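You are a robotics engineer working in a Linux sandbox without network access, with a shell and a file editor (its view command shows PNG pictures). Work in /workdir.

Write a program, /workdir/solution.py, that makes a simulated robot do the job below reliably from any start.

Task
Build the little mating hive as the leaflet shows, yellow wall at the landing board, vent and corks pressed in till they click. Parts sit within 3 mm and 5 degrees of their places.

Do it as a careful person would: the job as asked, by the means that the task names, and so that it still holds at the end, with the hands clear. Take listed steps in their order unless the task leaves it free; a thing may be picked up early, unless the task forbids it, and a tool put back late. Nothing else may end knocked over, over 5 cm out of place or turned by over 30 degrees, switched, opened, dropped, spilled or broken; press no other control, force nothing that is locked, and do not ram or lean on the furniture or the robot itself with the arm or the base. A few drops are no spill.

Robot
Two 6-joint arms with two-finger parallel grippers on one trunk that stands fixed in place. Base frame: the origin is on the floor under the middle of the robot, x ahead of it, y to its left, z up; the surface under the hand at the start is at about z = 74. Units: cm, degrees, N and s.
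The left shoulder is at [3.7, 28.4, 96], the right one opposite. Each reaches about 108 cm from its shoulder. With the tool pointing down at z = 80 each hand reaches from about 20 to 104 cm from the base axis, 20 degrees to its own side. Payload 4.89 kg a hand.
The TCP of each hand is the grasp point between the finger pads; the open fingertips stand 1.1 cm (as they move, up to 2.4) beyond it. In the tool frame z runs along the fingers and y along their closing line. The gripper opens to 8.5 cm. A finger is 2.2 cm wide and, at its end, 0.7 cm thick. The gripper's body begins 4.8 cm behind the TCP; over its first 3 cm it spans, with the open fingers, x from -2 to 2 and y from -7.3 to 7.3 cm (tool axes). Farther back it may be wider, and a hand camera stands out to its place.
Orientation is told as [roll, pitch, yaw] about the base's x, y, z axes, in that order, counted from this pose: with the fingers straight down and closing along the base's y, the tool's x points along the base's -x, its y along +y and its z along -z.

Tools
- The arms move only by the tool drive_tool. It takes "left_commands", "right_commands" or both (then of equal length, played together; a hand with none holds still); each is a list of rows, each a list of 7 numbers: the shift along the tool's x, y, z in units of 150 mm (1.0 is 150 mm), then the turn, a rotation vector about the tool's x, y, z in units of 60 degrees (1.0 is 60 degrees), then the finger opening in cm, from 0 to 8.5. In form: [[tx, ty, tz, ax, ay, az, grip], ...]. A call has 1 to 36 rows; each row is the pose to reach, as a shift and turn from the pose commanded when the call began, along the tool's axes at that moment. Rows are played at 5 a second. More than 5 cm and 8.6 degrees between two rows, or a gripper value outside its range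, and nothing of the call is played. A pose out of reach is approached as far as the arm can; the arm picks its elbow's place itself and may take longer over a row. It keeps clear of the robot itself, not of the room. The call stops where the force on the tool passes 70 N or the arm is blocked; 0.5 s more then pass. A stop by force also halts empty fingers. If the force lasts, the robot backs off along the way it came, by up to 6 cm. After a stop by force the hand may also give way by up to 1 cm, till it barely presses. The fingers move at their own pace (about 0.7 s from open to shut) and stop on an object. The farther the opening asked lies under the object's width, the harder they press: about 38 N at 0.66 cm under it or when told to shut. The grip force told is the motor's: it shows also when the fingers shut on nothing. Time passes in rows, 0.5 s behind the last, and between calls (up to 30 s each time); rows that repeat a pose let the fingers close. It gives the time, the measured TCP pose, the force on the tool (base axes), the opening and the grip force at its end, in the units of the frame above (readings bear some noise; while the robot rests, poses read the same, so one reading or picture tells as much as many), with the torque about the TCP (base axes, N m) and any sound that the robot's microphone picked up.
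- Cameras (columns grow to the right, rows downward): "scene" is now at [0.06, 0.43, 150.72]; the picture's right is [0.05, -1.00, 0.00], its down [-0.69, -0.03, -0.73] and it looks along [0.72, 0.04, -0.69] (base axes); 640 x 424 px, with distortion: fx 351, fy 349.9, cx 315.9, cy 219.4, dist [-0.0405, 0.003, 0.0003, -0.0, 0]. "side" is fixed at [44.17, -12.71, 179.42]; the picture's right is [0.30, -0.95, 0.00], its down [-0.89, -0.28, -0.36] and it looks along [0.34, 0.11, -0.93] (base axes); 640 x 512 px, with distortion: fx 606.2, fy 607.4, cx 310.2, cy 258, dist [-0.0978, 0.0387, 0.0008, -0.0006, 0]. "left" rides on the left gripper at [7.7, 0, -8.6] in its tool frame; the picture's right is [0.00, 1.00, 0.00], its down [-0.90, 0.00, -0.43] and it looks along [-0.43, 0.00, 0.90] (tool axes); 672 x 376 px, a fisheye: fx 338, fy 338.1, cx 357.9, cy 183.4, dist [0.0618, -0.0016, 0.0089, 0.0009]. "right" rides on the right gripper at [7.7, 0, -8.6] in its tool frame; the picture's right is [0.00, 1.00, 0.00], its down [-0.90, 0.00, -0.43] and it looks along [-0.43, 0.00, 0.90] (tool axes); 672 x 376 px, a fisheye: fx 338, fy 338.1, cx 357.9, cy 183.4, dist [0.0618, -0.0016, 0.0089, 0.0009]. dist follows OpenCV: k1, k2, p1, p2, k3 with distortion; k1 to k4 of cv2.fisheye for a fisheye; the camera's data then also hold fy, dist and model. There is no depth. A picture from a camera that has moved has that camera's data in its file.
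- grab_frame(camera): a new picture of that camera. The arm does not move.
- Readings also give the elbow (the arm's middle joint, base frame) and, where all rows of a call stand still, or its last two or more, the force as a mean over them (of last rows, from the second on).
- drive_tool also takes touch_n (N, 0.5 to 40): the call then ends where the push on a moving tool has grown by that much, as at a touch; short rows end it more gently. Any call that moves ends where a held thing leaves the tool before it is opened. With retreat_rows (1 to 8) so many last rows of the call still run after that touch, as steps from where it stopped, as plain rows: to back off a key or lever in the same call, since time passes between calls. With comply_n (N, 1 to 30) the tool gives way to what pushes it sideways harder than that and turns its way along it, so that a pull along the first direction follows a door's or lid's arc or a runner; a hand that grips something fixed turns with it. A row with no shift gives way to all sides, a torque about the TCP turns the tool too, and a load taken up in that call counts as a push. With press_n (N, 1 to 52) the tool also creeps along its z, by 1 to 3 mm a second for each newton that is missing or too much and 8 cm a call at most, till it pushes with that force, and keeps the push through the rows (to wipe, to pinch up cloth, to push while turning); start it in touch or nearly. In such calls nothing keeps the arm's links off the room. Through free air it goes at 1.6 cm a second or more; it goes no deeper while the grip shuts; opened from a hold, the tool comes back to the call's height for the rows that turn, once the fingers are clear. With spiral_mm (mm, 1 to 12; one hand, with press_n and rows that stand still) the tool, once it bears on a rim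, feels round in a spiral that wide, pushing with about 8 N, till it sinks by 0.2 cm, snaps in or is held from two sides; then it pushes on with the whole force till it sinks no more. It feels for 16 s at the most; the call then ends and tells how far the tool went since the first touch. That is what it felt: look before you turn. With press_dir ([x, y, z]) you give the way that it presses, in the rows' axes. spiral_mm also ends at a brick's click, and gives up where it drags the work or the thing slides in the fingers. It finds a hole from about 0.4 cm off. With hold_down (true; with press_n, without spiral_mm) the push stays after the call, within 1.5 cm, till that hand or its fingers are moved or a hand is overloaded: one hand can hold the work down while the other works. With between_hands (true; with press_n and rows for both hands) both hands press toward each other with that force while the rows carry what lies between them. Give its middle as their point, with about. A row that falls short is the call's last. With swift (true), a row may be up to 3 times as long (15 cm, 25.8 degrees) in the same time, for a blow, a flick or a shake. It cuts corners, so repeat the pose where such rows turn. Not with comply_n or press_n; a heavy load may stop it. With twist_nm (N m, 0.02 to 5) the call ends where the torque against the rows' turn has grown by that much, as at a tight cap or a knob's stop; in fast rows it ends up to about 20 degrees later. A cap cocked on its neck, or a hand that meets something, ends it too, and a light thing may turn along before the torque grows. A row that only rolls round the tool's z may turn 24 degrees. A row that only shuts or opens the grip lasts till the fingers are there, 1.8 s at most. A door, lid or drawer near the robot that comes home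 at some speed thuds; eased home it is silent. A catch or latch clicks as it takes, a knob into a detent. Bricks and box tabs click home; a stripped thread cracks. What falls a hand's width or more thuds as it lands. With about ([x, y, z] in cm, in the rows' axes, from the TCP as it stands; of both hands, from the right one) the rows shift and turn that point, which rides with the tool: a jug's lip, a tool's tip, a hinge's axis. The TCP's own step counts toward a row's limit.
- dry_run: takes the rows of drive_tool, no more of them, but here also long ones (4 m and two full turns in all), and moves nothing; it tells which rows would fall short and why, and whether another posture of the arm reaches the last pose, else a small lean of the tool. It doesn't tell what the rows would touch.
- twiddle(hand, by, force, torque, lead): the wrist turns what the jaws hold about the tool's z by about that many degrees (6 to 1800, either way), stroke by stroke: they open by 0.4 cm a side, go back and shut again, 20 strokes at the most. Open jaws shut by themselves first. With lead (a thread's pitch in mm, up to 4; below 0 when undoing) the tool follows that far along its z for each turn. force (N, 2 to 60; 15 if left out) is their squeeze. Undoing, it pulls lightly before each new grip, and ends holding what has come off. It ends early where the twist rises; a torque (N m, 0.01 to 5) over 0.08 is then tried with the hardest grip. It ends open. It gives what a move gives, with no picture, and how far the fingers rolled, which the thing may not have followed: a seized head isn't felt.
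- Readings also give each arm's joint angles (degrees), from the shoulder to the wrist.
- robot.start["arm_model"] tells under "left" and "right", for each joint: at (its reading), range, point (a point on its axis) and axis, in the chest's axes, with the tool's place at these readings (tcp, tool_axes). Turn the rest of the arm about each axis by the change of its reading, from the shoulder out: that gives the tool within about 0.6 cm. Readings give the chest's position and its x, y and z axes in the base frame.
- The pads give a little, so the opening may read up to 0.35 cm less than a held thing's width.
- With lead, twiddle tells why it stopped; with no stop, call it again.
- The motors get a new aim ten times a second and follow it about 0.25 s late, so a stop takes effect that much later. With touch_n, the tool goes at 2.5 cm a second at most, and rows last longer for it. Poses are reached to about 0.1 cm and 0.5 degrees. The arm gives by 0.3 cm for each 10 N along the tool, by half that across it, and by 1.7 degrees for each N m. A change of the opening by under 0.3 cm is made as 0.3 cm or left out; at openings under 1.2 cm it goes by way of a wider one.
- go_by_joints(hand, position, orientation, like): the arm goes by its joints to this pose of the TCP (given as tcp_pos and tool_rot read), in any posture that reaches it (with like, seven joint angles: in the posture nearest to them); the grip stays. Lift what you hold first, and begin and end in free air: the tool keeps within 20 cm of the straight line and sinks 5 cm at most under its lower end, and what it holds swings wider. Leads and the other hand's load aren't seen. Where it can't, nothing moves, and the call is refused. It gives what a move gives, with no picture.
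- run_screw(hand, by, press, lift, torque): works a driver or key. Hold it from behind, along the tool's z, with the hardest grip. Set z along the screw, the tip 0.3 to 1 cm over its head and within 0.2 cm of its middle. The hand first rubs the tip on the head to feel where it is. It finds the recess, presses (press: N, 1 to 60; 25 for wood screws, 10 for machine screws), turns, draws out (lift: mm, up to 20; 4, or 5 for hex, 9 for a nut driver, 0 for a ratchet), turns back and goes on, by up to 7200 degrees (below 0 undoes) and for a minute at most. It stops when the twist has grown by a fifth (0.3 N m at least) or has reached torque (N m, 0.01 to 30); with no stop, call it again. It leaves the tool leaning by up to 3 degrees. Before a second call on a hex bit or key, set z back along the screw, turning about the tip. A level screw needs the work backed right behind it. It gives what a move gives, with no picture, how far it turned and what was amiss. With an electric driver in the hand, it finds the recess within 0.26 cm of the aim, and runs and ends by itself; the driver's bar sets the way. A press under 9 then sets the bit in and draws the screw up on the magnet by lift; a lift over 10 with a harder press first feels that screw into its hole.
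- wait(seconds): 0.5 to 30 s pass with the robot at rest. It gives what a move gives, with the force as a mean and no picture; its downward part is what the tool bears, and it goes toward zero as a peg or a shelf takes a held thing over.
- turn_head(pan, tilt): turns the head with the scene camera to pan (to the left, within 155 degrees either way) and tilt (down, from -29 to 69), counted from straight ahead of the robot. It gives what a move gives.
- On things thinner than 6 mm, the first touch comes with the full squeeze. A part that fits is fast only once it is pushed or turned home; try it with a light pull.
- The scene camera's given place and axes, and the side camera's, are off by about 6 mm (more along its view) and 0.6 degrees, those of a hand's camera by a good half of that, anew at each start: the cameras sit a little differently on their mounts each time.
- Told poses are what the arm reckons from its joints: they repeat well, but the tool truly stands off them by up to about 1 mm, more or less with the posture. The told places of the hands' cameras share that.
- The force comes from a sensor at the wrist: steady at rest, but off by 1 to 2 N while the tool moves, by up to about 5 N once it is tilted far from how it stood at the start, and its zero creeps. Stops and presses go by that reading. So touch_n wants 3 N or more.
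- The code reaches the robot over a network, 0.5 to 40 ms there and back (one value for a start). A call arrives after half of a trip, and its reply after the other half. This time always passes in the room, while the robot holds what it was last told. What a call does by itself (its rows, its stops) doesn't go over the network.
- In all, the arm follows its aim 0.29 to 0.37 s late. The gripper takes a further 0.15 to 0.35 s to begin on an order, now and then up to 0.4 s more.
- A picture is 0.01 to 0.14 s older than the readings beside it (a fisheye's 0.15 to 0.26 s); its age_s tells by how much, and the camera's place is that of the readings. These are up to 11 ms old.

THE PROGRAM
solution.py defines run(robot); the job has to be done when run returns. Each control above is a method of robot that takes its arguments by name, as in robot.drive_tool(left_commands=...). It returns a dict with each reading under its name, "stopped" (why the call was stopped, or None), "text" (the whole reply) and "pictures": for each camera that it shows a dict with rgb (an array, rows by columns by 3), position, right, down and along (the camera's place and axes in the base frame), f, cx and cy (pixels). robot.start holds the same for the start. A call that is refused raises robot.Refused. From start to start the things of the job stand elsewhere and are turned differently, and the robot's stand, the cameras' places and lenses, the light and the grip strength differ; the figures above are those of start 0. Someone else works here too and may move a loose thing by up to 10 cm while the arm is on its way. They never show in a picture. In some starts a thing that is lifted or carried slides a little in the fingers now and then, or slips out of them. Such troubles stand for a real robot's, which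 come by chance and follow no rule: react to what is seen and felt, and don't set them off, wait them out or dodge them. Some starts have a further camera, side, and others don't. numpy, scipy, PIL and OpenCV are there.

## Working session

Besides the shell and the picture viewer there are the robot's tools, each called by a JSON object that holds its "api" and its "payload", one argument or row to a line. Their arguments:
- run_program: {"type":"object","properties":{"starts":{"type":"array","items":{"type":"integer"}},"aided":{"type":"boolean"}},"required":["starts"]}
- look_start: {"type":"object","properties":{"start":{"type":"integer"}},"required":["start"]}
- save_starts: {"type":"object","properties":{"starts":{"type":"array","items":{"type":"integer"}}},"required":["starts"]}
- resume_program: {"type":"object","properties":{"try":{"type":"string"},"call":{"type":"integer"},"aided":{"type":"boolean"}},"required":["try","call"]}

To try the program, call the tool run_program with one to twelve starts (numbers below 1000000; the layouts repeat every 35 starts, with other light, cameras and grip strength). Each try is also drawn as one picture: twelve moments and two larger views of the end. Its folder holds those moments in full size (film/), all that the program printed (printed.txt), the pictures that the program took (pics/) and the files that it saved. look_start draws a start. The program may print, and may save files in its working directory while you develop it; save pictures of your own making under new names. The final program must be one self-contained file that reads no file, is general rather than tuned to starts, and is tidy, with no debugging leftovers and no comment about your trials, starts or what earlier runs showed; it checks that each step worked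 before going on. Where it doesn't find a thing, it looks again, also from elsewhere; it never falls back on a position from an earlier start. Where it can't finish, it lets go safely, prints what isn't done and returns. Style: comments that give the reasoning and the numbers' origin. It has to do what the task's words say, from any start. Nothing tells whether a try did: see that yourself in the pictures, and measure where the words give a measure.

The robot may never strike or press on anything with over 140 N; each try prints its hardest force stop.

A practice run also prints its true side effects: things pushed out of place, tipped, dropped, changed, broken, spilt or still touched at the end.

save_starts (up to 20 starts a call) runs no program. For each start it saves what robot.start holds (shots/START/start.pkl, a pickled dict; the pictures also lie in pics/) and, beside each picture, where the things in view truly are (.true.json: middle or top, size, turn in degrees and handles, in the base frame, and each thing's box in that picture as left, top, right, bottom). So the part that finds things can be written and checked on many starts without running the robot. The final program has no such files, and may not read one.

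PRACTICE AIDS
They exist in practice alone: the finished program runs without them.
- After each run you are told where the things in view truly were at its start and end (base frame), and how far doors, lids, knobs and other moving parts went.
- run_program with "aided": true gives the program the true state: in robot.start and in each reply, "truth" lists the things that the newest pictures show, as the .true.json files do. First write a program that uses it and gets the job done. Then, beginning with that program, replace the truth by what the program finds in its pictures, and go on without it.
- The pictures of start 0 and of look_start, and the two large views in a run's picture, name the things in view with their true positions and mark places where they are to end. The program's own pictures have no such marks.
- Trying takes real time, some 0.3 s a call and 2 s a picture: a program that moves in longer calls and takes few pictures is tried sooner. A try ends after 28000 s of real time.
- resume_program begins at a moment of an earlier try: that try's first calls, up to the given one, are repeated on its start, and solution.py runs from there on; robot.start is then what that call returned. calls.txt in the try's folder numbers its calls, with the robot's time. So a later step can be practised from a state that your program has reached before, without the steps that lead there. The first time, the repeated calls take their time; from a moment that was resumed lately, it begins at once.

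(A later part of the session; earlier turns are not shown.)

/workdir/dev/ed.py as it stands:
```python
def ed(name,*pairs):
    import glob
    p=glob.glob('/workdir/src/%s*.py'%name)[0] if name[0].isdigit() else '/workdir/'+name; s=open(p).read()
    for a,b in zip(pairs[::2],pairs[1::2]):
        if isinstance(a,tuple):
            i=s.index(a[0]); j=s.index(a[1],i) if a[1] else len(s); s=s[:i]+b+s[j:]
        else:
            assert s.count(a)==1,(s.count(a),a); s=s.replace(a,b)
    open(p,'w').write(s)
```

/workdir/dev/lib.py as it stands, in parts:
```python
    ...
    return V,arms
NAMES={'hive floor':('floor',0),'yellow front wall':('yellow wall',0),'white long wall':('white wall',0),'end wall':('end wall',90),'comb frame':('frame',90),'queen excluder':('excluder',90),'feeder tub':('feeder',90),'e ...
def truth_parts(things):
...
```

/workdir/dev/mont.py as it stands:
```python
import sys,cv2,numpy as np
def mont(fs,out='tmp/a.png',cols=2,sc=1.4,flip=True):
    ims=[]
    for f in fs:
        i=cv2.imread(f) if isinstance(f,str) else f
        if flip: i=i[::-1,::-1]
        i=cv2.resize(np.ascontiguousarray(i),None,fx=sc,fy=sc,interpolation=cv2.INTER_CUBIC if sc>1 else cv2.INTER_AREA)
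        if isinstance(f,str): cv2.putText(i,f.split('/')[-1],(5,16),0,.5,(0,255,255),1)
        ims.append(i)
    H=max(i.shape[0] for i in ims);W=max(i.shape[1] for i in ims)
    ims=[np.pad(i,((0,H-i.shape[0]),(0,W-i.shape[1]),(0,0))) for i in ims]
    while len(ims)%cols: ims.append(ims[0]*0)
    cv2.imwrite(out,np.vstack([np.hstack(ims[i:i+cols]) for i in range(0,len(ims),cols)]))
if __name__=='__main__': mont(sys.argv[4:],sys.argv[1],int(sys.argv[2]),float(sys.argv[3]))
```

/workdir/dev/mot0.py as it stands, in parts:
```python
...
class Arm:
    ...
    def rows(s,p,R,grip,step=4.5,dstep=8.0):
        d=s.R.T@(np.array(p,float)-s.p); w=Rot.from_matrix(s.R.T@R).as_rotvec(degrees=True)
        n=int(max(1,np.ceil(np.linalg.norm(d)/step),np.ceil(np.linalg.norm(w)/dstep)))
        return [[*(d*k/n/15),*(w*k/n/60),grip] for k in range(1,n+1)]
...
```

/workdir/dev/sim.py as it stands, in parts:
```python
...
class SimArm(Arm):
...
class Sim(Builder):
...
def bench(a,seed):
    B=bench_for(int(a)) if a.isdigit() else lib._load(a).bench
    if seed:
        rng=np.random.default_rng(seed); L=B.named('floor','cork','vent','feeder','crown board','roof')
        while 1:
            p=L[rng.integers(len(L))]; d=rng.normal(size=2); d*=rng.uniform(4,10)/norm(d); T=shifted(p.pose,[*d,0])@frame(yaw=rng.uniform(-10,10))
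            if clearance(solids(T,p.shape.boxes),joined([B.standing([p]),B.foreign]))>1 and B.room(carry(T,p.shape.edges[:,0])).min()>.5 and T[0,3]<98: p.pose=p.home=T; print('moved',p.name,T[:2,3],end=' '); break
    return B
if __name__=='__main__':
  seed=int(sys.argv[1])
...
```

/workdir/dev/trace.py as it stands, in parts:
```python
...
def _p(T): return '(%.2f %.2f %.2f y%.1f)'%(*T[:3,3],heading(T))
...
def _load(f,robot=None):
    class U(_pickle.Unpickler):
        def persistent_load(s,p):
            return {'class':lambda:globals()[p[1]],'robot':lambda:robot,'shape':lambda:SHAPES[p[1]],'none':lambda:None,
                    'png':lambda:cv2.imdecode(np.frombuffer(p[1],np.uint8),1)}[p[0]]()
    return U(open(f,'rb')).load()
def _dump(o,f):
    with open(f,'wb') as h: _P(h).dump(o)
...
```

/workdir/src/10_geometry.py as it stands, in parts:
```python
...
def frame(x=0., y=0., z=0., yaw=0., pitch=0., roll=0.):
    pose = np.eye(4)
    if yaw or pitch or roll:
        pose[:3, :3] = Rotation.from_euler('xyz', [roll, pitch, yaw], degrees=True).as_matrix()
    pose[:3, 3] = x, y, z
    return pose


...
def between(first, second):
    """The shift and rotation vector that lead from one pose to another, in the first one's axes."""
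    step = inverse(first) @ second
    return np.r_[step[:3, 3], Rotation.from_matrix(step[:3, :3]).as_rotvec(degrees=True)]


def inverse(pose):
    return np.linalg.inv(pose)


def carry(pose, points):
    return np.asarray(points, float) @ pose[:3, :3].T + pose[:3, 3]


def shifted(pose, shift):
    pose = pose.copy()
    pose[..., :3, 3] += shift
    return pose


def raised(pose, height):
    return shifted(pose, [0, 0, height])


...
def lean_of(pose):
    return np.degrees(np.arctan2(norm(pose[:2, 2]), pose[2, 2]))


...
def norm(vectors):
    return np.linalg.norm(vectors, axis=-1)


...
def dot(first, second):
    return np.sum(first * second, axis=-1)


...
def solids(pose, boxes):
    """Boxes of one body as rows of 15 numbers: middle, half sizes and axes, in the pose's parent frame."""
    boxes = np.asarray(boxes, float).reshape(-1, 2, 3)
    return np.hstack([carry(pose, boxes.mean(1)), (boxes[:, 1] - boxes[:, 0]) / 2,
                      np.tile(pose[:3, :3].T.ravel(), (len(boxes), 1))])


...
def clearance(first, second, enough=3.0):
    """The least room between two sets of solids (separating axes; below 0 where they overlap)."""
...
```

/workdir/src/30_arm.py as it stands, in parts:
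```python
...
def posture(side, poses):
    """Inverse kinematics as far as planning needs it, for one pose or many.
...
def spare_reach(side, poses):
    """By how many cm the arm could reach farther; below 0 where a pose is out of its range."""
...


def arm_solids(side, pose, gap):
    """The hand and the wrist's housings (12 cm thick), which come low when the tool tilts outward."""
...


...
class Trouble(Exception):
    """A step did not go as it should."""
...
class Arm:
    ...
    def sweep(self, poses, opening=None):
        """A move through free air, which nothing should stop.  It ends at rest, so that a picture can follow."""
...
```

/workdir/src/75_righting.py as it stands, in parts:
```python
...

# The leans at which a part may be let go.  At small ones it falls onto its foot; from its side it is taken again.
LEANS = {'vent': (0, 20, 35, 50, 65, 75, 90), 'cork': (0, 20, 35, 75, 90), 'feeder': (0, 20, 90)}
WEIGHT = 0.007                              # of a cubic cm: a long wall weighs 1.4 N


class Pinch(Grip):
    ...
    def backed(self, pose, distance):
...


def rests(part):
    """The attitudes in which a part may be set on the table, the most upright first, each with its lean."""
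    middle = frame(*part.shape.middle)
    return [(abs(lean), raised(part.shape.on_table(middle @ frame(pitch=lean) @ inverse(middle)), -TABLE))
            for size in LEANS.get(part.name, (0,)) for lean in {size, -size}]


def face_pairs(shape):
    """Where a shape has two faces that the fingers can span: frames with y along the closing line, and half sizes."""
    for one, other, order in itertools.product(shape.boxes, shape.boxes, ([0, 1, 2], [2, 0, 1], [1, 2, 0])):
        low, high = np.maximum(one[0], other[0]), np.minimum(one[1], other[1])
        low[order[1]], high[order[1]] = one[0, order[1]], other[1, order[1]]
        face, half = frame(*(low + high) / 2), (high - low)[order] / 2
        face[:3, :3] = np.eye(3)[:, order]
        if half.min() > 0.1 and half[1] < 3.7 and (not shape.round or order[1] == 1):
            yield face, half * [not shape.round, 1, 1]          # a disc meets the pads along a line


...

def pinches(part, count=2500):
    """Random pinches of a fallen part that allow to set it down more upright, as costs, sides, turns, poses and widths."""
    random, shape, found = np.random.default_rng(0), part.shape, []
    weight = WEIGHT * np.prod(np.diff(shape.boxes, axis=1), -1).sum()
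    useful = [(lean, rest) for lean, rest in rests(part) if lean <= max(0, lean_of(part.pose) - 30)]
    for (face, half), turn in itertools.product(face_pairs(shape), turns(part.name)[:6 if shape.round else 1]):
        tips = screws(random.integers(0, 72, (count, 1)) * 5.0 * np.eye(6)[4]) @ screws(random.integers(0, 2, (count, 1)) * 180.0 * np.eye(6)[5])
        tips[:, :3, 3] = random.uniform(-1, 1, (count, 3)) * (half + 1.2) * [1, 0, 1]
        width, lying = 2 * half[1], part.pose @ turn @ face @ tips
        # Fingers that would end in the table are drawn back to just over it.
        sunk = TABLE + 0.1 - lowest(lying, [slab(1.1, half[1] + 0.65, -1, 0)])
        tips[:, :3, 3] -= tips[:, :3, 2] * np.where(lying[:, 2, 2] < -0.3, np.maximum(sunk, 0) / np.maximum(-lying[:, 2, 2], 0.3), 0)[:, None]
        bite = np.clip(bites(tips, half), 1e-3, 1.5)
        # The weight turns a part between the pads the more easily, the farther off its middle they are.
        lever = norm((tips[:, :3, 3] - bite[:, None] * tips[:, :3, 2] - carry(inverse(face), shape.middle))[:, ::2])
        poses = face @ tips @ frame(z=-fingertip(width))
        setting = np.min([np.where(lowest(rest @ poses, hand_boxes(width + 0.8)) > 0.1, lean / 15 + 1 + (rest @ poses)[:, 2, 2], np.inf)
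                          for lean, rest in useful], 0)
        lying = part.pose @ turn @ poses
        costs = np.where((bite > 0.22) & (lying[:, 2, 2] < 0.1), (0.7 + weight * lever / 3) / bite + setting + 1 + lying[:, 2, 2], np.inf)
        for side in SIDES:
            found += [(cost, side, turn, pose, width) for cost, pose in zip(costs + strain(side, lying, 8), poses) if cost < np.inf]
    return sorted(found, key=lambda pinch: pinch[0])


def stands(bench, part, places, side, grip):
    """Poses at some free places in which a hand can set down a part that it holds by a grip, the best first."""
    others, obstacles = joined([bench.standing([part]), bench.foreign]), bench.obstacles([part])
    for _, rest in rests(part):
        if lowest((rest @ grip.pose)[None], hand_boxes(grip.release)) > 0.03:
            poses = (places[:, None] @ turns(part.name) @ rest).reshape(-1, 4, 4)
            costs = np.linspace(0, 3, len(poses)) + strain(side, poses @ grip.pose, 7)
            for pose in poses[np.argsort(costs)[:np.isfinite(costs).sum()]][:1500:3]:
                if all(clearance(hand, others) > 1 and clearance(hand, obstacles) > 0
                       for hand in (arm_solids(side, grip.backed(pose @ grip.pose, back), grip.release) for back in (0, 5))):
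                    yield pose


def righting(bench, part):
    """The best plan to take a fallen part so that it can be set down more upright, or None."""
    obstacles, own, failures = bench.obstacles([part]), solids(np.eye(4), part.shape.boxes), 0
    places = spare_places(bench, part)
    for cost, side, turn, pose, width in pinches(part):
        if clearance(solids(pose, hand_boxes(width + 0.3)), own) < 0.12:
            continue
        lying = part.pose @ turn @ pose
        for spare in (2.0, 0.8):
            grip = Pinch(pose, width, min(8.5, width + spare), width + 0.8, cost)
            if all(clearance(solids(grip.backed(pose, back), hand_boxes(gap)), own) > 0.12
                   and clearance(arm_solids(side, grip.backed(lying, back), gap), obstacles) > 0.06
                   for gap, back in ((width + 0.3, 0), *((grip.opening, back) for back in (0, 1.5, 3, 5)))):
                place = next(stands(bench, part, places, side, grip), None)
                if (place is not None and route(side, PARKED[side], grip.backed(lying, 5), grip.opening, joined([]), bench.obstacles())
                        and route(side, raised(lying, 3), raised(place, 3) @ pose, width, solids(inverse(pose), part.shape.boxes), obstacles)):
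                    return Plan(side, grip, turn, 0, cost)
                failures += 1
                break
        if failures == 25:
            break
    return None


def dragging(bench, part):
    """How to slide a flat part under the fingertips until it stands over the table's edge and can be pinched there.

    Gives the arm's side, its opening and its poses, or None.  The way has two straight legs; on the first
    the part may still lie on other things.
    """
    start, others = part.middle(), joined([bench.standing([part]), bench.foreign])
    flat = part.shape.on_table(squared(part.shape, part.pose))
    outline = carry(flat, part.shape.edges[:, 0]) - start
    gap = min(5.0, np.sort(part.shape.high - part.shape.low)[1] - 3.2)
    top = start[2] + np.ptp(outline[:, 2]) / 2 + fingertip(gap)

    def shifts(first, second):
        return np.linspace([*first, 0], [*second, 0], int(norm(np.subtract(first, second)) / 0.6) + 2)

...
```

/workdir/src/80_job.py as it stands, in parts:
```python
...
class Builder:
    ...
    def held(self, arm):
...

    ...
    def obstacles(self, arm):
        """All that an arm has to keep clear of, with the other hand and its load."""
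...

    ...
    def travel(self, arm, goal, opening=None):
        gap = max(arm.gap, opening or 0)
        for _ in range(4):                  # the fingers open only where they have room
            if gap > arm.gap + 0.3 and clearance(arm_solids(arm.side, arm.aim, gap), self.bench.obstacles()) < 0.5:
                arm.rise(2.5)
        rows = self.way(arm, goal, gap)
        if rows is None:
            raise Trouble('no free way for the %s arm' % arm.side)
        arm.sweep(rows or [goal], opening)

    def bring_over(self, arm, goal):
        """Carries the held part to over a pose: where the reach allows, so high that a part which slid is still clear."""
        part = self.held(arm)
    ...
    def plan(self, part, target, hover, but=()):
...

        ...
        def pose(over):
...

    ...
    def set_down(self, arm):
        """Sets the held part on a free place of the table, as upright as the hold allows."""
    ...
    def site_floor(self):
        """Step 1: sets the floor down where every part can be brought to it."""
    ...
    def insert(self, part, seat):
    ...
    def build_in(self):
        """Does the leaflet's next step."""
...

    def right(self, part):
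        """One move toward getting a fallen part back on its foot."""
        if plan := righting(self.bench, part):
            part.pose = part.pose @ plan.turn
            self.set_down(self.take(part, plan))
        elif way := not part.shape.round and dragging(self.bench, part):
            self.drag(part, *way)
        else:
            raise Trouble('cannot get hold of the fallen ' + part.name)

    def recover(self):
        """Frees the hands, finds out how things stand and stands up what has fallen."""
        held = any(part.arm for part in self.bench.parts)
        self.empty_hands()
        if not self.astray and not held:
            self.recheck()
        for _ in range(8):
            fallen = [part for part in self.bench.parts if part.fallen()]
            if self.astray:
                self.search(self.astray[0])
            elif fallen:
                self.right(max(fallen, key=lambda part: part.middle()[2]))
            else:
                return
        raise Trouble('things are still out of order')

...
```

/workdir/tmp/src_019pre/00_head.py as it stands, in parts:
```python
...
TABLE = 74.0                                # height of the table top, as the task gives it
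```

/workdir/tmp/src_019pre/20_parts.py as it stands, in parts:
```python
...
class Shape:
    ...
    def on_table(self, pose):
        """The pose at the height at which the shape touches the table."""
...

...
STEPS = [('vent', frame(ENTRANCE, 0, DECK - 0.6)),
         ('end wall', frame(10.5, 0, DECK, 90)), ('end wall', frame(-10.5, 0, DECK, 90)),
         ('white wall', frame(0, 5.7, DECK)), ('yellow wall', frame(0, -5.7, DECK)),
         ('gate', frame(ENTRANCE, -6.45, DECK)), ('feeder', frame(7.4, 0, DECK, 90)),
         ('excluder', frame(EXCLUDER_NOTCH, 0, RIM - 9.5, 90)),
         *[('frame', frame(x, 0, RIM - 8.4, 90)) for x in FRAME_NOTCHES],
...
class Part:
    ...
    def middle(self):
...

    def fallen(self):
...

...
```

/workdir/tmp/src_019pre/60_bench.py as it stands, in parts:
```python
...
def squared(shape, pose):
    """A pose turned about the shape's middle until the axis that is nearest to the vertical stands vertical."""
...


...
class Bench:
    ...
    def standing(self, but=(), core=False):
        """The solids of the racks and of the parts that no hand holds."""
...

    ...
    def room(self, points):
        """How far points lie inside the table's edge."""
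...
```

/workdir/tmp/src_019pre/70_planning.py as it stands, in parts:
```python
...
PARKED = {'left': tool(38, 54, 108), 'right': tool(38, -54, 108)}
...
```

```bash
cd /workdir && cat > dev/drop.py <<'E'
"""dev: crude rigid-body drop (penalty contacts) + generator of fallen states: drop.py SEED N layouts... -> tmp/falls/*.pkl"""
from sim import *
import lib,os
def _pts(rows,step=.6):
    P=[]
    for r in rows:
        A=r[6:].reshape(3,3)
        for k in range(3):
            t=np.linspace(-1,1,int(2*r[3+k]/step)+2)
            for a,b in itertools.product((-1,1),(-1,1)):
                L=np.zeros((len(t),3)); L[:,k]=t; L[:,(k+1)%3]=a; L[:,(k+2)%3]=b; P.append(r[:3]+(L*r[3:6])@A)
    return np.vstack(P) if P else np.zeros((0,3))
def _hit(P,rows):
    if not len(P) or not len(rows): return np.zeros((0,3)),np.zeros((0,3)),np.zeros(0)
    A=rows[:,6:].reshape(-1,3,3); L=np.einsum('mij,nmj->nmi',A,P[:,None]-rows[:,:3]); D=rows[:,3:6]-abs(L)
    n,m=np.nonzero(D.min(2)>0); k=D[n,m].argmin(1)
    return P[n],A[m,k]*np.sign(L[n,m,k])[:,None],D[n,m,k]
def settle(shape,pose,vel,obst,spin=np.zeros(3),T=1.6,mu=.55):
    own=solids(np.eye(4),shape.opaque); vol=own[:,3:6].prod(1); com=vol@own[:,:3]/vol.sum()
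    P=shape.edges[dot(shape.edges[:,2],shape.edges[:,3])<.5][::2,0] if shape.round else np.unique(_pts(own,1.0).round(2),axis=0)
    I=np.zeros((3,3))
    for r,v in zip(own,vol/vol.sum()): d=r[:3]-com; I+=v*(np.diag((r[3:6]@r[3:6]-r[3:6]**2)/3)+d@d*np.eye(3)-np.outer(d,d))
    Ii=np.linalg.inv(I); own[:,:3]-=com; P=P-com; x=carry(pose,com); R=pose[:3,:3].copy(); v=np.array(vel,float); w=np.array(spin,float)
    table=obst[:,3:6].max(1)>40; OP=_pts(obst[~table&(norm(obst[:,:2]-x[:2])<45)]); rad=norm(P).max()+1.5; last=x+99; t=0; calm=0
    while t<T and x[2]>TABLE-6:
        if norm(x-last)>1: last=x.copy(); near=obst[norm(np.maximum(abs(np.einsum('mij,mj->mi',obst[:,6:].reshape(-1,3,3),x-obst[:,:3]))-obst[:,3:6],0))<rad]; op=OP[norm(OP-x)<rad]
        dt=min(2e-3,.06/(norm(v)+norm(w)*rad+1)); t+=dt; v[2]-=981*dt
        p1,n1,d1=_hit(P@R.T+x,near); p2,n2,d2=_hit((op-x)@R,own)
        r=np.vstack([p1-x,p2@R.T]); n=np.vstack([n1,-n2@R.T]); d=np.r_[d1,d2]
        if len(d):
            if len(d)>8:
                k=np.unique(np.r_[d.argmax(),r.argmin(0),r.argmax(0),(r[:,0]+r[:,1]).argmax(),(r[:,0]+r[:,1]).argmin(),(r[:,0]-r[:,1]).argmax(),(r[:,0]-r[:,1]).argmin()]); r,n,d=r[k],n[k],d[k]
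            W=R@Ii@R.T; X=np.cross(r[:,None],np.eye(3)).transpose(0,2,1); J=np.concatenate([np.tile(np.eye(3),(len(d),1,1)),-X],2)
            Mi=block_diag(np.eye(3),W); B=J@Mi; K=B@J.transpose(0,2,1); kn=np.einsum('ni,nij,nj->n',n,K,n); kt=np.linalg.norm(K,2,axis=(1,2))
            u=np.r_[v,w]; vn0=dot(J@u,n); goal=np.maximum(np.minimum(np.maximum(d-.02,0)*.1/dt,4),-.15*vn0*(vn0<-20)); ln=np.zeros(len(d)); lt=np.zeros((len(d),3))
            for _ in range(3):
                for i in range(len(d)):
                    c=J[i]@u; a=max(0,ln[i]+(goal[i]-c@n[i])/kn[i]); b=lt[i]-(c-(c@n[i])*n[i])/kt[i]; m=np.sqrt(b@b)
                    if m>mu*a: b*=mu*a/m
                    u+=((a-ln[i])*n[i]+b-lt[i])@B[i]; ln[i],lt[i]=a,b
            v,w=u[:3],u[3:]*(1-3*dt)
        x=x+v*dt; R=cv2.Rodrigues(w*dt)[0]@R; calm=calm+dt if norm(v)+norm(w)*rad<3 else 0
        if calm>.08: break
    if x[2]<TABLE-3: return None
    out=np.eye(4); out[:3,:3]=R; out[:3,3]=x-R@com; sq=squared(shape,out)
    if norm(between(sq,out)[3:])<1.5:
        ly=shape.on_table(sq); out=ly if abs(ly[2,3]-sq[2,3])<.15 else sq
    return out
if __name__=='__main__':
  seed,N=int(sys.argv[1]),int(sys.argv[2]); os.makedirs('tmp/falls',exist_ok=True)
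  for a in sys.argv[3:]:
    rng=np.random.default_rng(seed*100+int(a)); S=Sim(bench(a,0)); C=[]; play0=SimArm.play
    def play(s,poses,opening=None,**o):
        p=S.held(s)
        if p and s.holding:
            if not C or C[-1][0] is not p or C[-1][3]!=S.built: C.append((p,[],None,S.built)); S._f='tmp/falls/_%s_%d.pkl'%(a,len(C)); S2=copy.copy(S); S2.__class__=Builder; S2.arms={}; ar=p.arm; p.arm=None; lib._dump((S2,p),S._f); p.arm=ar
            C[-1][1].extend(q@p.pose for q in poses)
        return play0(s,poses,opening,**o)
    SimArm.play=play; S.site_floor()
    while S.built<len(STEPS): S.build_in()
    SimArm.play=play0
    for k,(p,path,_,built) in enumerate(C,1):
        f='tmp/falls/_%s_%d.pkl'%(a,k); P=np.array(path)[:,:3,3]; ok=[i for i in range(1,len(P)) if 1.5<norm(P[i,:2]-P[0,:2])<32 and norm(P[i]-P[i-1])>.5 and P[i,2]>P[i-1,2]-.1]
        for j in range(N if ok else 0):
            if rng.random()>{'frame':.4,'end wall':.8}.get(p.name,1): continue
            B,q=lib._load(f); i=rng.choice(ok); t=time.time(); u=rng.random(); start=shifted(path[i],u*(P[i-1]-P[i]))
            T=settle(q.shape,start,(P[i]-P[i-1])*4,B.bench.obstacles([q]),rng.normal(size=3)*.7)
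            if T is None: print(a,q.name,'OFF TABLE from',start[:3,3],flush=True); continue
            q.pose=T; print(a,q.name,q.middle(),'lean %.0f'%lean_of(T),'%.0fs'%(time.time()-t),flush=True)
            lib._dump((B,q),'tmp/falls/%s_%s_%d_%d%d.pkl'%(q.name.replace(' ',''),a,k,seed,j))
        os.remove(f)
E
(timeout 560 ./py dev/drop.py 1 2 4 24 31 > tmp/d1.txt 2>&1 & timeout 560 ./py dev/drop.py 1 2 8 10 27 > tmp/d2.txt 2>&1; wait); sort -k2 tmp/d1.txt tmp/d2.txt | awk '{printf "%s | ", $0} NR%3==0 {print ""}' | sed 's/  */ /g' | head -60
```

```text
8 cork OFF TABLE from [57.42 -5.08 80. ] | 31 cork [ 59.84 -14.75 75. ] lean 0 0s | 8 cork [ 63.18 -32.55 75.49] lean 90 0s | 
31 cork [ 65.89 -12.71 75. ] lean 180 0s | 8 cork [ 66.75 -14.93 75. ] lean 0 0s | 10 cork [ 69.17 -10.6 77. ] lean 0 0s | 
8 cork [61.33 25.63 75.49] lean 90 0s | 8 cork [63.89 22.93 75. ] lean 0 0s | 27 cork [64.05 22.11 75. ] lean 0 0s | 
27 cork [64.62 15.15 75. ] lean 0 0s | 10 cork [65.75 -4.64 75.49] lean 90 0s | 8 cork [66.27 -1.91 75. ] lean 180 0s | 
4 cork [66.57 31.13 75. ] lean 0 0s | 24 cork [67.21 6.51 86.9 ] lean 0 0s | 27 cork [68.05 7.99 75.49] lean 90 0s | 
24 cork [68.41 10.71 87.39] lean 90 0s | 27 cork [68.46 8.52 75.49] lean 90 0s | 4 cork [69.06 22.81 75. ] lean 0 0s | 
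24 cork [69.14 20.37 75. ] lean 180 0s | 31 cork [69.58 5.41 75. ] lean 0 0s | 31 cork [70. 3.02 75. ] lean 0 0s | 
4 cork [70.48 3.81 75.49] lean 60 0s | 24 cork [71.08 22.72 75. ] lean 0 0s | 4 cork [75.75 5.71 75.49] lean 90 0s | 
10 cork [76.12 -1.04 75. ] lean 0 0s | 10 cork [77.09 8.01 75. ] lean 0 0s | 8 crown board [71.06 6.58 88.89] lean 0 1s | 
24 crown board [71.11 5. 87.73] lean 8 3s | 8 crown board [71.99 7.55 88.02] lean 14 1s | 31 crown board [75.52 3.25 77.17] lean 11 0s | 
4 crown board [75.64 8.46 76.16] lean 6 0s | 24 crown board [75.8 15.2 82.45] lean 76 2s | 4 crown board [79.19 20.21 75.1 ] lean 0 0s | 
31 crown board [80.58 21.92 75.1 ] lean 0 0s | 27 crown board [80.61 30.02 75.1 ] lean 0 0s | 10 crown board [81.35 14.11 76.74] lean 16 0s | 
27 crown board [81.37 33.45 75.1 ] lean 0 0s | 10 crown board [83.15 19.77 75.1 ] lean 0 0s | 31 end wall OFF TABLE from [ 72.99 -25.18 93.9 ] | 
8 end wall OFF TABLE from [65.74 -1.52 93.9 ] | 27 end wall [ 62.31 -24.75 77.81] lean 90 0s | 31 end wall [ 67.55 -37.3 80.28] lean 39 0s | 
27 end wall [ 68.49 -27.38 80.4 ] lean 0 0s | 27 end wall [ 68.77 -17.74 77.05] lean 92 0s | 24 end wall [ 68.97 -12.4 78.8 ] lean 90 0s | 
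4 end wall [ 70.03 -24.34 80.29] lean 133 0s | 10 end wall [ 70.55 -42.7 80.4 ] lean 0 0s | 10 end wall [ 70.97 -43.42 80.42] lean 6 0s | 
4 end wall [ 76.7 -13.49 78.81] lean 10 0s | 4 end wall [ 81.62 -12.6 80.61] lean 57 0s | 31 end wall [ 81.71 -15.67 77.89] lean 95 0s | 
31 end wall [ 85.87 -18.48 79.03] lean 18 0s | 10 end wall [ 87.59 -23.19 80.67] lean 51 0s | 8 end wall [101.02 -7.35 74.5 ] lean 90 0s | 
4 end wall [70.87 -7.24 78.9 ] lean 90 0s | 8 end wall [74.53 -8.57 78.79] lean 13 0s | 8 end wall [82.69 -4.54 78.51] lean 35 0s | 
24 end wall [87.63 -3.61 74.77] lean 88 0s | 24 end wall [88.73 10.39 78.57] lean 90 0s | 24 excluder [ 65.27 -18.19 74.3 ] lean 90 0s | 
27 excluder [ 65.41 -24. 85.49] lean 90 0s | 4 excluder [ 65.54 -28.71 86.14] lean 38 0s | 27 excluder [ 66.06 -24.88 81.34] lean 0 0s | 
31 excluder [ 67.55 -24.7 81.7 ] lean 93 0s | 31 excluder [ 67.69 -32.65 85.35] lean 92 0s | 10 excluder [ 70.05 -37.38 85.5 ] lean 90 0s | 
10 excluder [ 70.69 -39.94 85.5 ] lean 90 0s | 24 excluder [ 72.59 -13.5 78.76] lean 2 0s | 4 excluder [ 73.5 -21.45 85.9 ] lean 59 0s | 
8 excluder [67.46 -6.55 77.94] lean 45 0s | 8 excluder [67.78 -6.72 77.32] lean 58 0s | 8 feeder [ 63.17 -27.8 77.64] lean 79 1s | 
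27 feeder [ 64.19 -40.06 76.4 ] lean 90 0s | 24 feeder [ 64.75 -21.91 78.4 ] lean 90 0s | 24 feeder [ 64.88 -17.63 79.61] lean 14 0s | 
27 feeder [ 67.76 -26.93 78.7 ] lean 0 0s | 31 feeder [ 68.24 -39.37 78.7 ] lean 0 0s | 31 feeder [ 68.76 -53.63 76.4 ] lean 90 0s | 
31 feeder [ 68.88 -44.69 78.7 ] lean 0 0s | 31 feeder [ 69.1 -49.28 78.7 ] lean 0 0s | 27 feeder [ 69.38 -35.69 78.7 ] lean 0 0s | 
8 feeder [ 69.97 -44.03 78.7 ] lean 0 0s | 4 feeder [ 70.1 -10.08 78.73] lean 90 1s | 27 feeder [ 75.67 -49.25 78.63] lean 163 0s | 
4 feeder [66.31 10.44 78.7 ] lean 0 0s | 10 feeder [72.57 -9.44 78.22] lean 65 0s | 10 feeder [79.5 -1.78 78.7 ] lean 0 0s | 
27 floor [ 64.32 -11.27 84.57] lean 43 10s | 10 floor [ 82.51 -13.13 90.8 ] lean 0 5s | 4 floor [70.48 -5.09 90.07] lean 24 6s | 
24 floor [71.18 8.63 80.7 ] lean 0 2s | 24 floor [71.88 6.47 80.7 ] lean 0 2s | 27 floor [73.92 10.57 87.43] lean 43 12s | 
31 floor [74.92 -9.72 90.83] lean 0 8s | 8 floor [76.38 7.53 80.7 ] lean 0 1s | 8 floor [77.37 7.79 80.7 ] lean 0 1s | 
4 floor [79.95 8.7 88.04] lean 39 6s | 31 floor [82.18 8.52 84.92] lean 25 3s | 10 floor [84.08 -9.13 90.73] lean 3 7s | 
31 frame [ 66.43 -25.65 86.02] lean 90 0s | 10 frame [ 69.9 -29.71 86.03] lean 42 0s | 4 frame [ 77.09 -22.46 85.48] lean 57 0s | 
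4 frame [ 77.4 -20.47 85.35] lean 53 0s | 10 frame [ 78.24 -16.41 76.79] lean 91 1s | 8 frame [ 84.64 -16.84 78.7 ] lean 0 1s | 
24 frame [ 86.79 -28.92 84.62] lean 146 1s | 10 frame [ 91.82 -30.33 84.26] lean 37 0s | 8 frame [78.34 -7.71 76.31] lean 111 0s | 
24 frame [81.61 -7.67 75.21] lean 94 0s | 24 frame [83.22 -9.77 78.7 ] lean 0 0s | 24 frame [83.56 -2.65 79.55] lean 80 1s | 
24 frame [93.91 -5.95 76.12] lean 108 0s | 31 gate OFF TABLE from [ 59.59 -23.55 93.7 ] | 31 gate OFF TABLE from [ 62.73 -12.68 93.7 ] | 
4 gate [ 65.05 -29.85 76.43] lean 96 0s | 10 gate [ 65.56 -11.2 74.2 ] lean 90 0s | 27 gate [ 68.28 -17.18 76.71] lean 71 0s | 
27 gate [58.88 -4.59 74.2 ] lean 90 0s | 4 gate [63.7 -4.36 76.8 ] lean 0 0s | 8 gate [66.86 3.71 78.1 ] lean 124 0s | 
8 gate [70.31 -7.29 74.2 ] lean 90 0s | 10 gate [73.13 -9.92 75.46] lean 118 0s | 24 gate [74.32 8.17 76.84] lean 68 0s | 
24 gate [78.74 23.35 74.9 ] lean 90 0s | 8 roof [74.47 22.04 77.82] lean 7 1s | 27 roof [75.3 35.88 76.88] lean 0 0s | 
24 roof [75.31 21.68 77.82] lean 7 1s | 24 roof [75.49 21.53 78.19] lean 10 1s | 27 roof [77.76 51.51 76.88] lean 0 0s | 
4 roof [78.01 24.21 76.88] lean 0 0s | 4 roof [78.82 28.81 76.88] lean 0 0s | 31 roof [79.16 30.35 76.88] lean 0 0s | 
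8 roof [79.49 38.95 76.88] lean 0 0s | 31 roof [80.65 36.48 76.88] lean 0 0s | 10 roof [82.12 15.23 76.88] lean 0 0s | 
10 roof [84.54 26.88 76.88] lean 0 0s | 4 vent [ 65.53 -18.6 76.58] lean 0 0s | 4 vent [ 65.56 -18.75 76.59] lean 0 0s | 
24 vent [ 66.8 -22.5 83.79] lean 0 0s | 24 vent [ 68.23 -38.66 75. ] lean 0 0s | 24 vent [ 68.75 -36.06 75. ] lean 0 0s | 
24 vent [ 70.95 -25.82 75.27] lean 137 0s | 8 vent [ 96.89 -10.17 75. ] lean 0 0s | 27 vent [63.56 16.62 75. ] lean 0 0s | 
27 vent [63.84 13.67 75. ] lean 0 0s | 31 vent [65.79 4.66 75. ] lean 0 0s | 31 vent [66.02 5.37 75. ] lean 0 0s | 
10 vent [69.1 29.55 75. ] lean 0 0s | 10 vent [69.49 1.65 75. ] lean 0 0s | 8 vent [94.76 -8.66 75.27] lean 137 0s | 
10 white wall [ 75.17 -28.8 85.46] lean 54 1s | 31 white wall [ 75.25 -20.44 86.54] lean 59 1s | 4 white wall [ 77.05 -10.82 82.71] lean 32 1s | 
31 white wall [ 77.43 -19.03 88.61] lean 26 0s | 27 white wall [ 80.85 -15.07 84.7 ] lean 90 1s | 10 white wall [ 82.45 -18.33 81.63] lean 33 2s | 
4 white wall [64.82 -4.91 78.65] lean 141 3s | 8 white wall [70.63 4.29 86.3 ] lean 109 2s | 24 white wall [73.41 -5.53 77.93] lean 78 1s | 
8 white wall [76.5 -3.28 78.61] lean 23 1s | 24 white wall [82.94 -5.68 77.33] lean 65 1s | 27 white wall [83.26 -8.4 82.5 ] lean 95 2s | 
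31 yellow wall [ 55.56 -27.91 74.71] lean 131 3s | 31 yellow wall [ 61.14 -28.51 87.36] lean 25 1s | 4 yellow wall [ 66.12 -25.94 82.77] lean 71 2s | 
10 yellow wall [ 66.85 -32.75 81.45] lean 92 2s | 27 yellow wall [ 67.46 -19.02 83.62] lean 73 2s | 4 yellow wall [ 68.42 -22.27 84.67] lean 61 2s | 
10 yellow wall [ 72.51 -31.11 83.56] lean 91 2s | 24 yellow wall [ 76.21 -11.25 77.9 ] lean 90 5s | 8 yellow wall [75.14 -0.7 83.94] lean 130 2s | 
24 yellow wall [76.98 -3.68 77.88] lean 48 2s | 27 yellow wall [79.83 10.48 76.11] lean 111 2s | 8 yellow wall [82.3 -6.14 75.79] lean 111 2s | 
```

```bash
cd /workdir && cat > dev/simfall.py <<'E'
"""dev: recovery planning on tmp/falls states: simfall.py [-v] files..."""
from drop import *
import io,contextlib
class SimR(Sim):
    def recheck(s): pass
    def search(s,part):
        if part not in s.bench.parts: s.bench.parts.append(part)
        s.astray.remove(part)
    def fall(s,part):
        T=settle(part.shape,raised(part.pose,.03),[0,0,0],s.bench.obstacles([part]))
        if T is None: raise SystemError('off table')
        part.pose=T; s.notes.append('->%.0f'%lean_of(T))
    def let_go(s,arm,place):
        part=s.held(arm); Builder.let_go(s,arm,place)
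        if part.fallen(): s.fall(part)
    def drag(s,part,*a): s.notes.append('DRAG'); Builder.drag(s,part,*a); s.fall(part)
    def take(s,part,plan):
        s.notes.append('%s%s%.1f'%('P' if isinstance(plan.grip,Pinch) else 'g',plan.side[0],plan.cost)); return Builder.take(s,part,plan)
def start(f):
    B,q=lib._load(f); S=SimR(B.bench); S.built=B.built; S.hive=B.hive
    for a in S.arms.values(): a.aim=a.pose=PARKED[a.side]
    return S,q
def one(f):
    S,q=start(f); t=time.time(); d='%s %s %.0f'%(f.split('/')[-1][:-4],str(q.middle().round(0)).replace('.','').replace('  ',' '),lean_of(q.pose)); S.astray.append(q); r='FAIL'
    for k in range(2):
        try:
            S.recover()
            if q.name=='floor' or STEPS[S.built][0]!=q.name: S.site_floor()
            else: S.build_in()
            r='ok'; break
        except (Trouble,SystemError) as e:
            S.notes.append(str(e)[:30])
            if 'cannot get hold' in str(e) or isinstance(e,SystemError): break
    return r,'%s %s %.0fs %s'%(r,d,time.time()-t,' '.join(n for n in S.notes if 'NOWATCH' not in n))
if __name__=='__main__':
    from multiprocessing import Pool
    for r,l in Pool(2).imap(one,sys.argv[1:]): print(l,flush=True)
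E
ls tmp/falls | wc -l; (./py dev/simfall.py tmp/falls/[a-z]*.pkl > tmp/sf1.txt 2>&1); grep -c ^ok tmp/sf1.txt; grep -v ^ok tmp/sf1.txt
```

```text
169
149
FAIL endwall_24_5_11 [88 -4 75] 88 1s cannot get hold of the fallen 
FAIL endwall_27_5_11 [ 69 -18 77] 92 1s cannot get hold of the fallen 
FAIL endwall_31_5_10 [ 82 -16 78] 95 0s cannot get hold of the fallen 
FAIL endwall_31_5_11 [ 86 -18 79] 18 1s cannot get hold of the fallen 
FAIL endwall_4_3_10 [ 70 -24 80] 133 0s cannot get hold of the fallen 
FAIL endwall_8_5_11 [101 -7 75] 90 1s cannot get hold of the fallen 
FAIL excluder_24_10_11 [ 65 -18 74] 90 4s Pl4.2 gr0.5 no free way for the left arm gr0.5 no free way for the left arm
FAIL floor_27_2_11 [ 64 -11 85] 43 21s Pr3.6 REACH -1.1 REACH -1.1 REACH -1.1 REACH -1.1 REACH -1.1 gr0.0 no free way for the right arm gr0.0 no free way for the right arm
FAIL frame_10_10_11 [ 78 -16 77] 91 1s cannot get hold of the fallen 
FAIL frame_10_11_11 [ 92 -30 84] 37 2s Pr1.2 gr1.1 no free way for the right arm gr1.1 no free way for the right arm
FAIL frame_8_13_10 [78 -8 76] 111 1s cannot get hold of the fallen 
FAIL gate_10_7_11 [ 73 -10 75] 118 8s cannot get hold of the fallen 
FAIL gate_24_8_10 [79 23 75] 90 2s cannot get hold of the fallen 
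FAIL gate_27_8_11 [ 68 -17 77] 71 3s cannot get hold of the fallen 
FAIL gate_4_7_11 [ 65 -30 76] 96 2s cannot get hold of the fallen 
FAIL gate_8_8_10 [67 4 78] 124 1s cannot get hold of the fallen 
FAIL vent_24_1_11 [ 71 -26 75] 137 2s cannot get hold of the fallen 
FAIL vent_8_3_10 [95 -9 75] 137 1s cannot get hold of the fallen 
FAIL vent_8_3_11 [ 97 -10 75] 0 168s no room to move the vent to no room to move the vent to
FAIL yellowwall_31_7_11 [ 56 -28 75] 131 9s cannot get hold of the fallen 
```

```bash
cd /workdir && cat > tmp/t1.py <<'E'
from simfall import *
import traceback
for f in ['excluder_24_10_11','frame_10_11_11']:
    S,q=start('tmp/falls/%s.pkl'%f); S.astray.append(q)
    S.recover(); print(f,'stood at',lib._p(q.pose),'hive',lib._p(S.hive.pose))
    try: S.build_in()
    except Trouble:
        print(traceback.format_exc()[-900:])
        for a in S.arms.values(): print(a.side,a.aim[:3,3],a.aim[:3,2],posture(a.side,a.aim)[:2])
for f in ['vent_24_1_11','vent_8_3_10','gate_24_8_10','gate_10_7_11']:
    S,q=start('tmp/falls/%s.pkl'%f); P=pinches(q); print(f,len(P),[(round(p[0],1),p[1][0],p[4]) for p in P[:5]], [(p.name,p.pose[:2,3]) for p in S.bench.parts if norm(p.middle()-q.middle())<14])
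E
./py tmp/t1.py; grep -E "^ok (vent|cork|gate|feeder)" tmp/sf1.txt | grep -v " 0 [0-9]*s"
```

```text
excluder_24_10_11 stood at (64.00 -25.50 74.00 y-90.0) hive (72.00 6.50 74.00 y180.0)
         ~~~~~~~~~^^^^^^^^^^^^
  File "/workdir/dev/simfall.py", line 18, in take
    s.notes.append('%s%s%.1f'%('P' if isinstance(plan.grip,Pinch) else 'g',plan.side[0],plan.cost)); return Builder.take(s,part,plan)
                                                                                                            ~~~~~~~~~~~~^^^^^^^^^^^^^
  File "/workdir/src/80_job.py", line 239, in take
    arm, grip = self.use(plan.side), plan.grip
                ~~~~~~~~^^^^^^^^^^^
  File "/workdir/src/80_job.py", line 71, in use
    self.park(self.other(self.arms[side]))
    ~~~~~~~~~^^^^^^^^^^^^^^^^^^^^^^^^^^^^^
  File "/workdir/src/80_job.py", line 67, in park
    self.travel(arm, PARKED[arm.side])
    ~~~~~~~~~~~^^^^^^^^^^^^^^^^^^^^^^^
  File "/workdir/src/80_job.py", line 54, in travel
    raise Trouble('no free way for the %s arm' % arm.side)
lib.Trouble: no free way for the left arm

left [ 56.69 -20.35  83.05] [0.98 0.17 0.  ] (np.float64(74.2681491090867), np.float64(90.0))
right [ 49.35 -40.15  97.57] [ 0.35  0.35 -0.87] (np.float64(31.426291593679025), np.float64(74.95999158965633))
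frame_10_11_11 stood at (82.00 1.50 74.00 y180.0) hive (70.00 -34.00 74.00 y-90.0)
 self.bring(part, seat)
                      ~~~~~~~~~~^^^^^^^^^^^^
  File "/workdir/src/80_job.py", line 480, in bring
    return self.take(part, plan), plan, raised(target @ plan.turn, hover)
           ~~~~~~~~~^^^^^^^^^^^^
  File "/workdir/dev/simfall.py", line 18, in take
    s.notes.append('%s%s%.1f'%('P' if isinstance(plan.grip,Pinch) else 'g',plan.side[0],plan.cost)); return Builder.take(s,part,plan)
                                                                                                            ~~~~~~~~~~~~^^^^^^^^^^^^^
  File "/workdir/src/80_job.py", line 241, in take
    self.travel(arm, grip.backed(part.pose @ grip.pose, 5), grip.opening)
    ~~~~~~~~~~~^^^^^^^^^^^^^^^^^^^^^^^^^^^^^^^^^^^^^^^^^^^^^^^^^^^^^^^^^^
  File "/workdir/src/80_job.py", line 54, in travel
    raise Trouble('no free way for the %s arm' % arm.side)
lib.Trouble: no free way for the right arm

left [ 38.  54. 108.] [ 0.  0. -1.] (np.float64(42.22056521686824), np.float64(-42.37072075211595))
right [73.49  1.5  80.74] [ 0.64 -0.   -0.77] (np.float64(58.53641085475693), np.float64(-23.13044139147043))
vent_24_1_11 3682 [(np.float64(2.1), 'l', np.float64(1.6)), (np.float64(2.5), 'l', np.float64(1.6)), (np.float64(2.7), 'l', np.float64(1.6)), (np.float64(2.8), 'l', np.float64(1.6)), (np.float64(3.0), 'l', np.float64(1.6))] [('feeder', array([ 65.  , -21.48])), ('excluder', array([ 75.84, -32.28])), ('end wall', array([ 77.82, -19.96])), ('vent', array([ 70.61, -26.41]))]
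vent_8_3_10 1464 [(np.float64(3.1), 'l', np.float64(1.6)), (np.float64(3.3), 'l', np.float64(1.6)), (np.float64(3.4), 'l', np.float64(1.6)), (np.float64(3.5), 'l', np.float64(1.6)), (np.float64(3.5), 'l', np.float64(1.6))] [('yellow wall', array([ 84.22, -15.84])), ('white wall', array([ 84.21, -11.23])), ('end wall', array([ 90.6 , -20.04])), ('vent', array([94.79, -9.34]))]
gate_24_8_10 613 [(np.float64(1.3), 'l', np.float64(5.4)), (np.float64(1.3), 'l', np.float64(5.4)), (np.float64(1.3), 'l', np.float64(5.4)), (np.float64(1.3), 'l', np.float64(5.4)), (np.float64(1.3), 'l', np.float64(5.4))] [('crown board', array([84.18, 26.83])), ('gate', array([78.28, 26.11])), ('cork', array([66.22, 20.15])), ('cork', array([69.26, 26.92]))]
gate_10_7_11 0 [] [('feeder', array([79.94,  0.45])), ('gate', array([70.65, -9.92]))]
ok cork_10_15_10 [66 -5 75] 90 2s Pl1.3 gr0.4
ok cork_24_16_11 [68 11 87] 90 1s Pr1.6 gl0.4
ok cork_24_17_11 [69 20 75] 180 2s Pl6.7 ->90 Pl1.4 gl0.4
ok cork_27_16_10 [68 8 75] 90 1s Pl1.9 gr0.4
ok cork_27_16_11 [68 9 75] 90 1s Pr1.6 gr0.4
ok cork_31_17_11 [ 66 -13 75] 180 2s Pl6.8 ->90 Pl1.2 gr0.4
ok cork_4_15_10 [76 6 75] 90 1s Pr1.4 gr0.4
ok cork_4_16_11 [70 4 75] 60 1s Pl0.8 gr0.4
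ok cork_8_16_11 [61 26 75] 90 1s Pr1.3 gl0.4
ok cork_8_17_10 [66 -2 75] 180 2s Pr7.4 ->90 Pr1.5 gl0.4
ok cork_8_1_10 [ 63 -33 75] 90 9s Pr2.4 ->0 gr0.0 gr0.1
ok feeder_10_8_10 [73 -9 78] 65 2s Pl1.9 gr0.3
ok feeder_24_9_10 [ 65 -22 78] 90 1s Pr1.3 gr0.1
ok feeder_24_9_11 [ 65 -18 80] 14 1s Pr0.6 gr0.1
ok feeder_27_9_10 [ 64 -40 76] 90 3s Pr4.4 gr0.1
ok feeder_27_9_11 [ 76 -49 79] 163 3s Pr7.4 ->90 Pr1.4 gr0.1
ok feeder_31_9_11 [ 69 -54 76] 90 5s DRAG ->90 Pr2.5 gr0.1
ok feeder_4_8_11 [ 70 -10 79] 90 3s Pl2.9 ->0 gl0.1 gr0.1
ok feeder_8_9_11 [ 63 -28 78] 79 4s Pl3.4 gr0.1
ok gate_10_7_10 [ 66 -11 74] 90 2s Pl3.0 gr0.7
ok gate_24_8_11 [74 8 77] 68 4s Pr3.6 gr0.8 gl1.4
ok gate_27_8_10 [59 -5 74] 90 1s Pr1.5 gr0.7
ok gate_8_8_11 [70 -7 74] 90 2s Pr3.0 gr0.8 gl1.4
```

```bash
cd /workdir && cat > tmp/e1.py <<'E'
import sys; sys.path.insert(0,'dev')
from ed import ed
ed('75',('# The leans at which','WEIGHT ='),'''# The leans at which a part may be let go.  At small ones it falls onto its foot; from its side it is taken again.
LEANS = {'vent': (0, 20, 35, 50, 65, 75, 90, 135, 180), 'cork': (0, 20, 35, 75, 90, 180), 'feeder': (0, 20, 90, 180)}
FLAT = 200                                  # stands for the lean of a board that is laid down flat, or let go to fall flat
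''',
('def rests(part):','def face_pairs'),'''def rests(part):
    """The attitudes in which a part may be let go on the table, the most upright first, each with its lean."""
    middle = frame(*part.shape.middle)
    attitudes = [(abs(lean), frame(pitch=lean)) for size in LEANS.get(part.name, (0,)) for lean in {size, -size}]
    if part.name not in (*LEANS, 'floor', 'crown board', 'roof'):
        attitudes += [(FLAT + tilt, frame(roll=tilt) @ frame(yaw=spin, roll=face))
                      for tilt in (0, 30, 50) for spin in range(0, 360, 90 if tilt else 360) for face in (90, -90)]
    return [(lean, raised(part.shape.on_table(middle @ attitude @ inverse(middle)), -TABLE)) for lean, attitude in attitudes]


''',
'def pinches(part, count=2500):','def pinches(part, most, count=2500):',
'that allow to set it down more upright, as','that allow to set it down at so much lean at most, as',
'if lean <= max(0, lean_of(part.pose) - 30)]','if lean <= most]',
'''    for _, rest in rests(part):
''','''    for lean, rest in rests(part):
''',
'''                if all(clearance(hand, others) > 1 and clearance(hand, obstacles) > 0
                       for hand in (arm_solids(side, grip.backed(pose @ grip.pose, back), grip.release) for back in (0, 5))):
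                    yield pose
''','''                hands = (arm_solids(side, grip.backed(pose @ grip.pose, back), grip.release) for back in (0, 5))
                roomy = lean < 100 or (clearance(solids(pose, part.shape.boxes), others, 6) > 5
                                       and bench.room(carry(pose, part.shape.edges[:, 0])).min() > 4)
                if roomy and all(clearance(hand, others) > 1 and clearance(hand, obstacles) > 0 for hand in hands):
                    yield pose
''',
'''def righting(bench, part):
    """The best plan to take a fallen part so that it can be set down more upright, or None."""''',
'''def righting(bench, part, anyhow=False):
    """The best plan to take a fallen part so that it can be set down more upright, or anyhow; or None."""''',
'in pinches(part):','in pinches(part, np.inf if anyhow else max(0, lean_of(part.pose) - 30)):')
ed('80',('    def right(self, part):','    def recover(self):'),'''    def right(self, part):
        """One move toward getting a fallen part back on its foot.  From a tight place it first has to get into the open."""
        plan = righting(self.bench, part)
        in_open = clearance(part.solids(), self.bench.standing([part])) > 0.5
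        way = not plan and in_open and dragging(self.bench, part)
        plan = plan or not way and righting(self.bench, part, anyhow=True)
        if plan:
            part.pose = part.pose @ plan.turn
            self.set_down(self.take(part, plan))
        elif way := way or dragging(self.bench, part):
            self.drag(part, *way)
        else:
            raise Trouble('cannot get hold of the fallen ' + part.name)

''','''        rows = self.way(arm, goal, gap)
        if rows is None:
            raise Trouble('no free way for the %s arm' % arm.side)
        arm.sweep(rows or [goal], opening)
''','''        for _ in range(4):
            if (rows := self.way(arm, goal, gap)) is not None:
                return arm.sweep(rows or [goal], opening)
            # A tilted hand may first have to get out from under something.
            back = arm.aim @ frame(z=-3)
            if arm.holding or spare_reach(arm.side, back) < 0 or clearance(arm_solids(arm.side, back, arm.gap), self.obstacles(arm)) < 0.3:
                break
            arm.sweep([back])
        raise Trouble('no free way for the %s arm' % arm.side)
''')
ed('75','''    start, others = part.middle(), joined''','''    if part.shape.round:
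        return None
    start, others = part.middle(), joined''')
E
./py tmp/e1.py; grep -v ^ok tmp/sf1.txt | awk '{print "tmp/falls/"$2".pkl"}' | grep -v vent_8_3_11 > tmp/hard.txt; ./py dev/simfall.py $(cat tmp/hard.txt)
```

```text
FAIL endwall_24_5_11 [88 -4 75] 88 2s cannot get hold of the fallen 
FAIL endwall_27_5_11 [ 69 -18 77] 92 2s cannot get hold of the fallen 
FAIL endwall_31_5_10 [ 82 -16 78] 95 2s cannot get hold of the fallen 
FAIL endwall_31_5_11 [ 86 -18 79] 18 2s cannot get hold of the fallen 
FAIL endwall_4_3_10 [ 70 -24 80] 133 4s Pl17.7 ->90 cannot get hold of the fallen 
FAIL endwall_8_5_11 [101 -7 75] 90 2s cannot get hold of the fallen 
FAIL excluder_24_10_11 [ 65 -18 74] 90 5s Pl4.2 gr0.5 no free way for the left arm gr0.5 no free way for the left arm
FAIL floor_27_2_11 [ 64 -11 85] 43 25s Pr3.6 REACH -1.1 REACH -1.1 REACH -1.1 REACH -1.1 REACH -1.1 gr0.0 no free way for the right arm gr0.0 no free way for the right arm
ok frame_10_10_11 [ 78 -16 77] 91 6s Pr15.4 ->90 Pr2.6 gr1.2
ok frame_10_11_11 [ 92 -30 84] 37 2s Pr1.2 gr1.1
ok frame_8_13_10 [78 -8 76] 111 5s Pl15.3 ->90 Pr2.4 gr0.5
ok gate_10_7_11 [ 73 -10 75] 118 3s Pl15.3 ->90 Pr4.0 gr0.7
ok gate_24_8_10 [79 23 75] 90 6s Pl15.2 ->90 Pr3.6 gr0.8 gl1.4
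FAIL gate_27_8_11 [ 68 -17 77] 71 12s cannot get hold of the fallen 
FAIL gate_4_7_11 [ 65 -30 76] 96 10s cannot get hold of the fallen 
ok gate_8_8_10 [67 4 78] 124 3s Pl15.2 ->90 Pr3.9 gl1.0
ok vent_24_1_11 [ 71 -26 75] 137 8s Pr11.2 ->138 Pr4.6 ->0 gl0.1
FAIL vent_8_3_10 [95 -9 75] 137 3s cannot get hold of the fallen 
FAIL yellowwall_31_7_11 [ 56 -28 75] 131 18s cannot get hold of the fallen 
```

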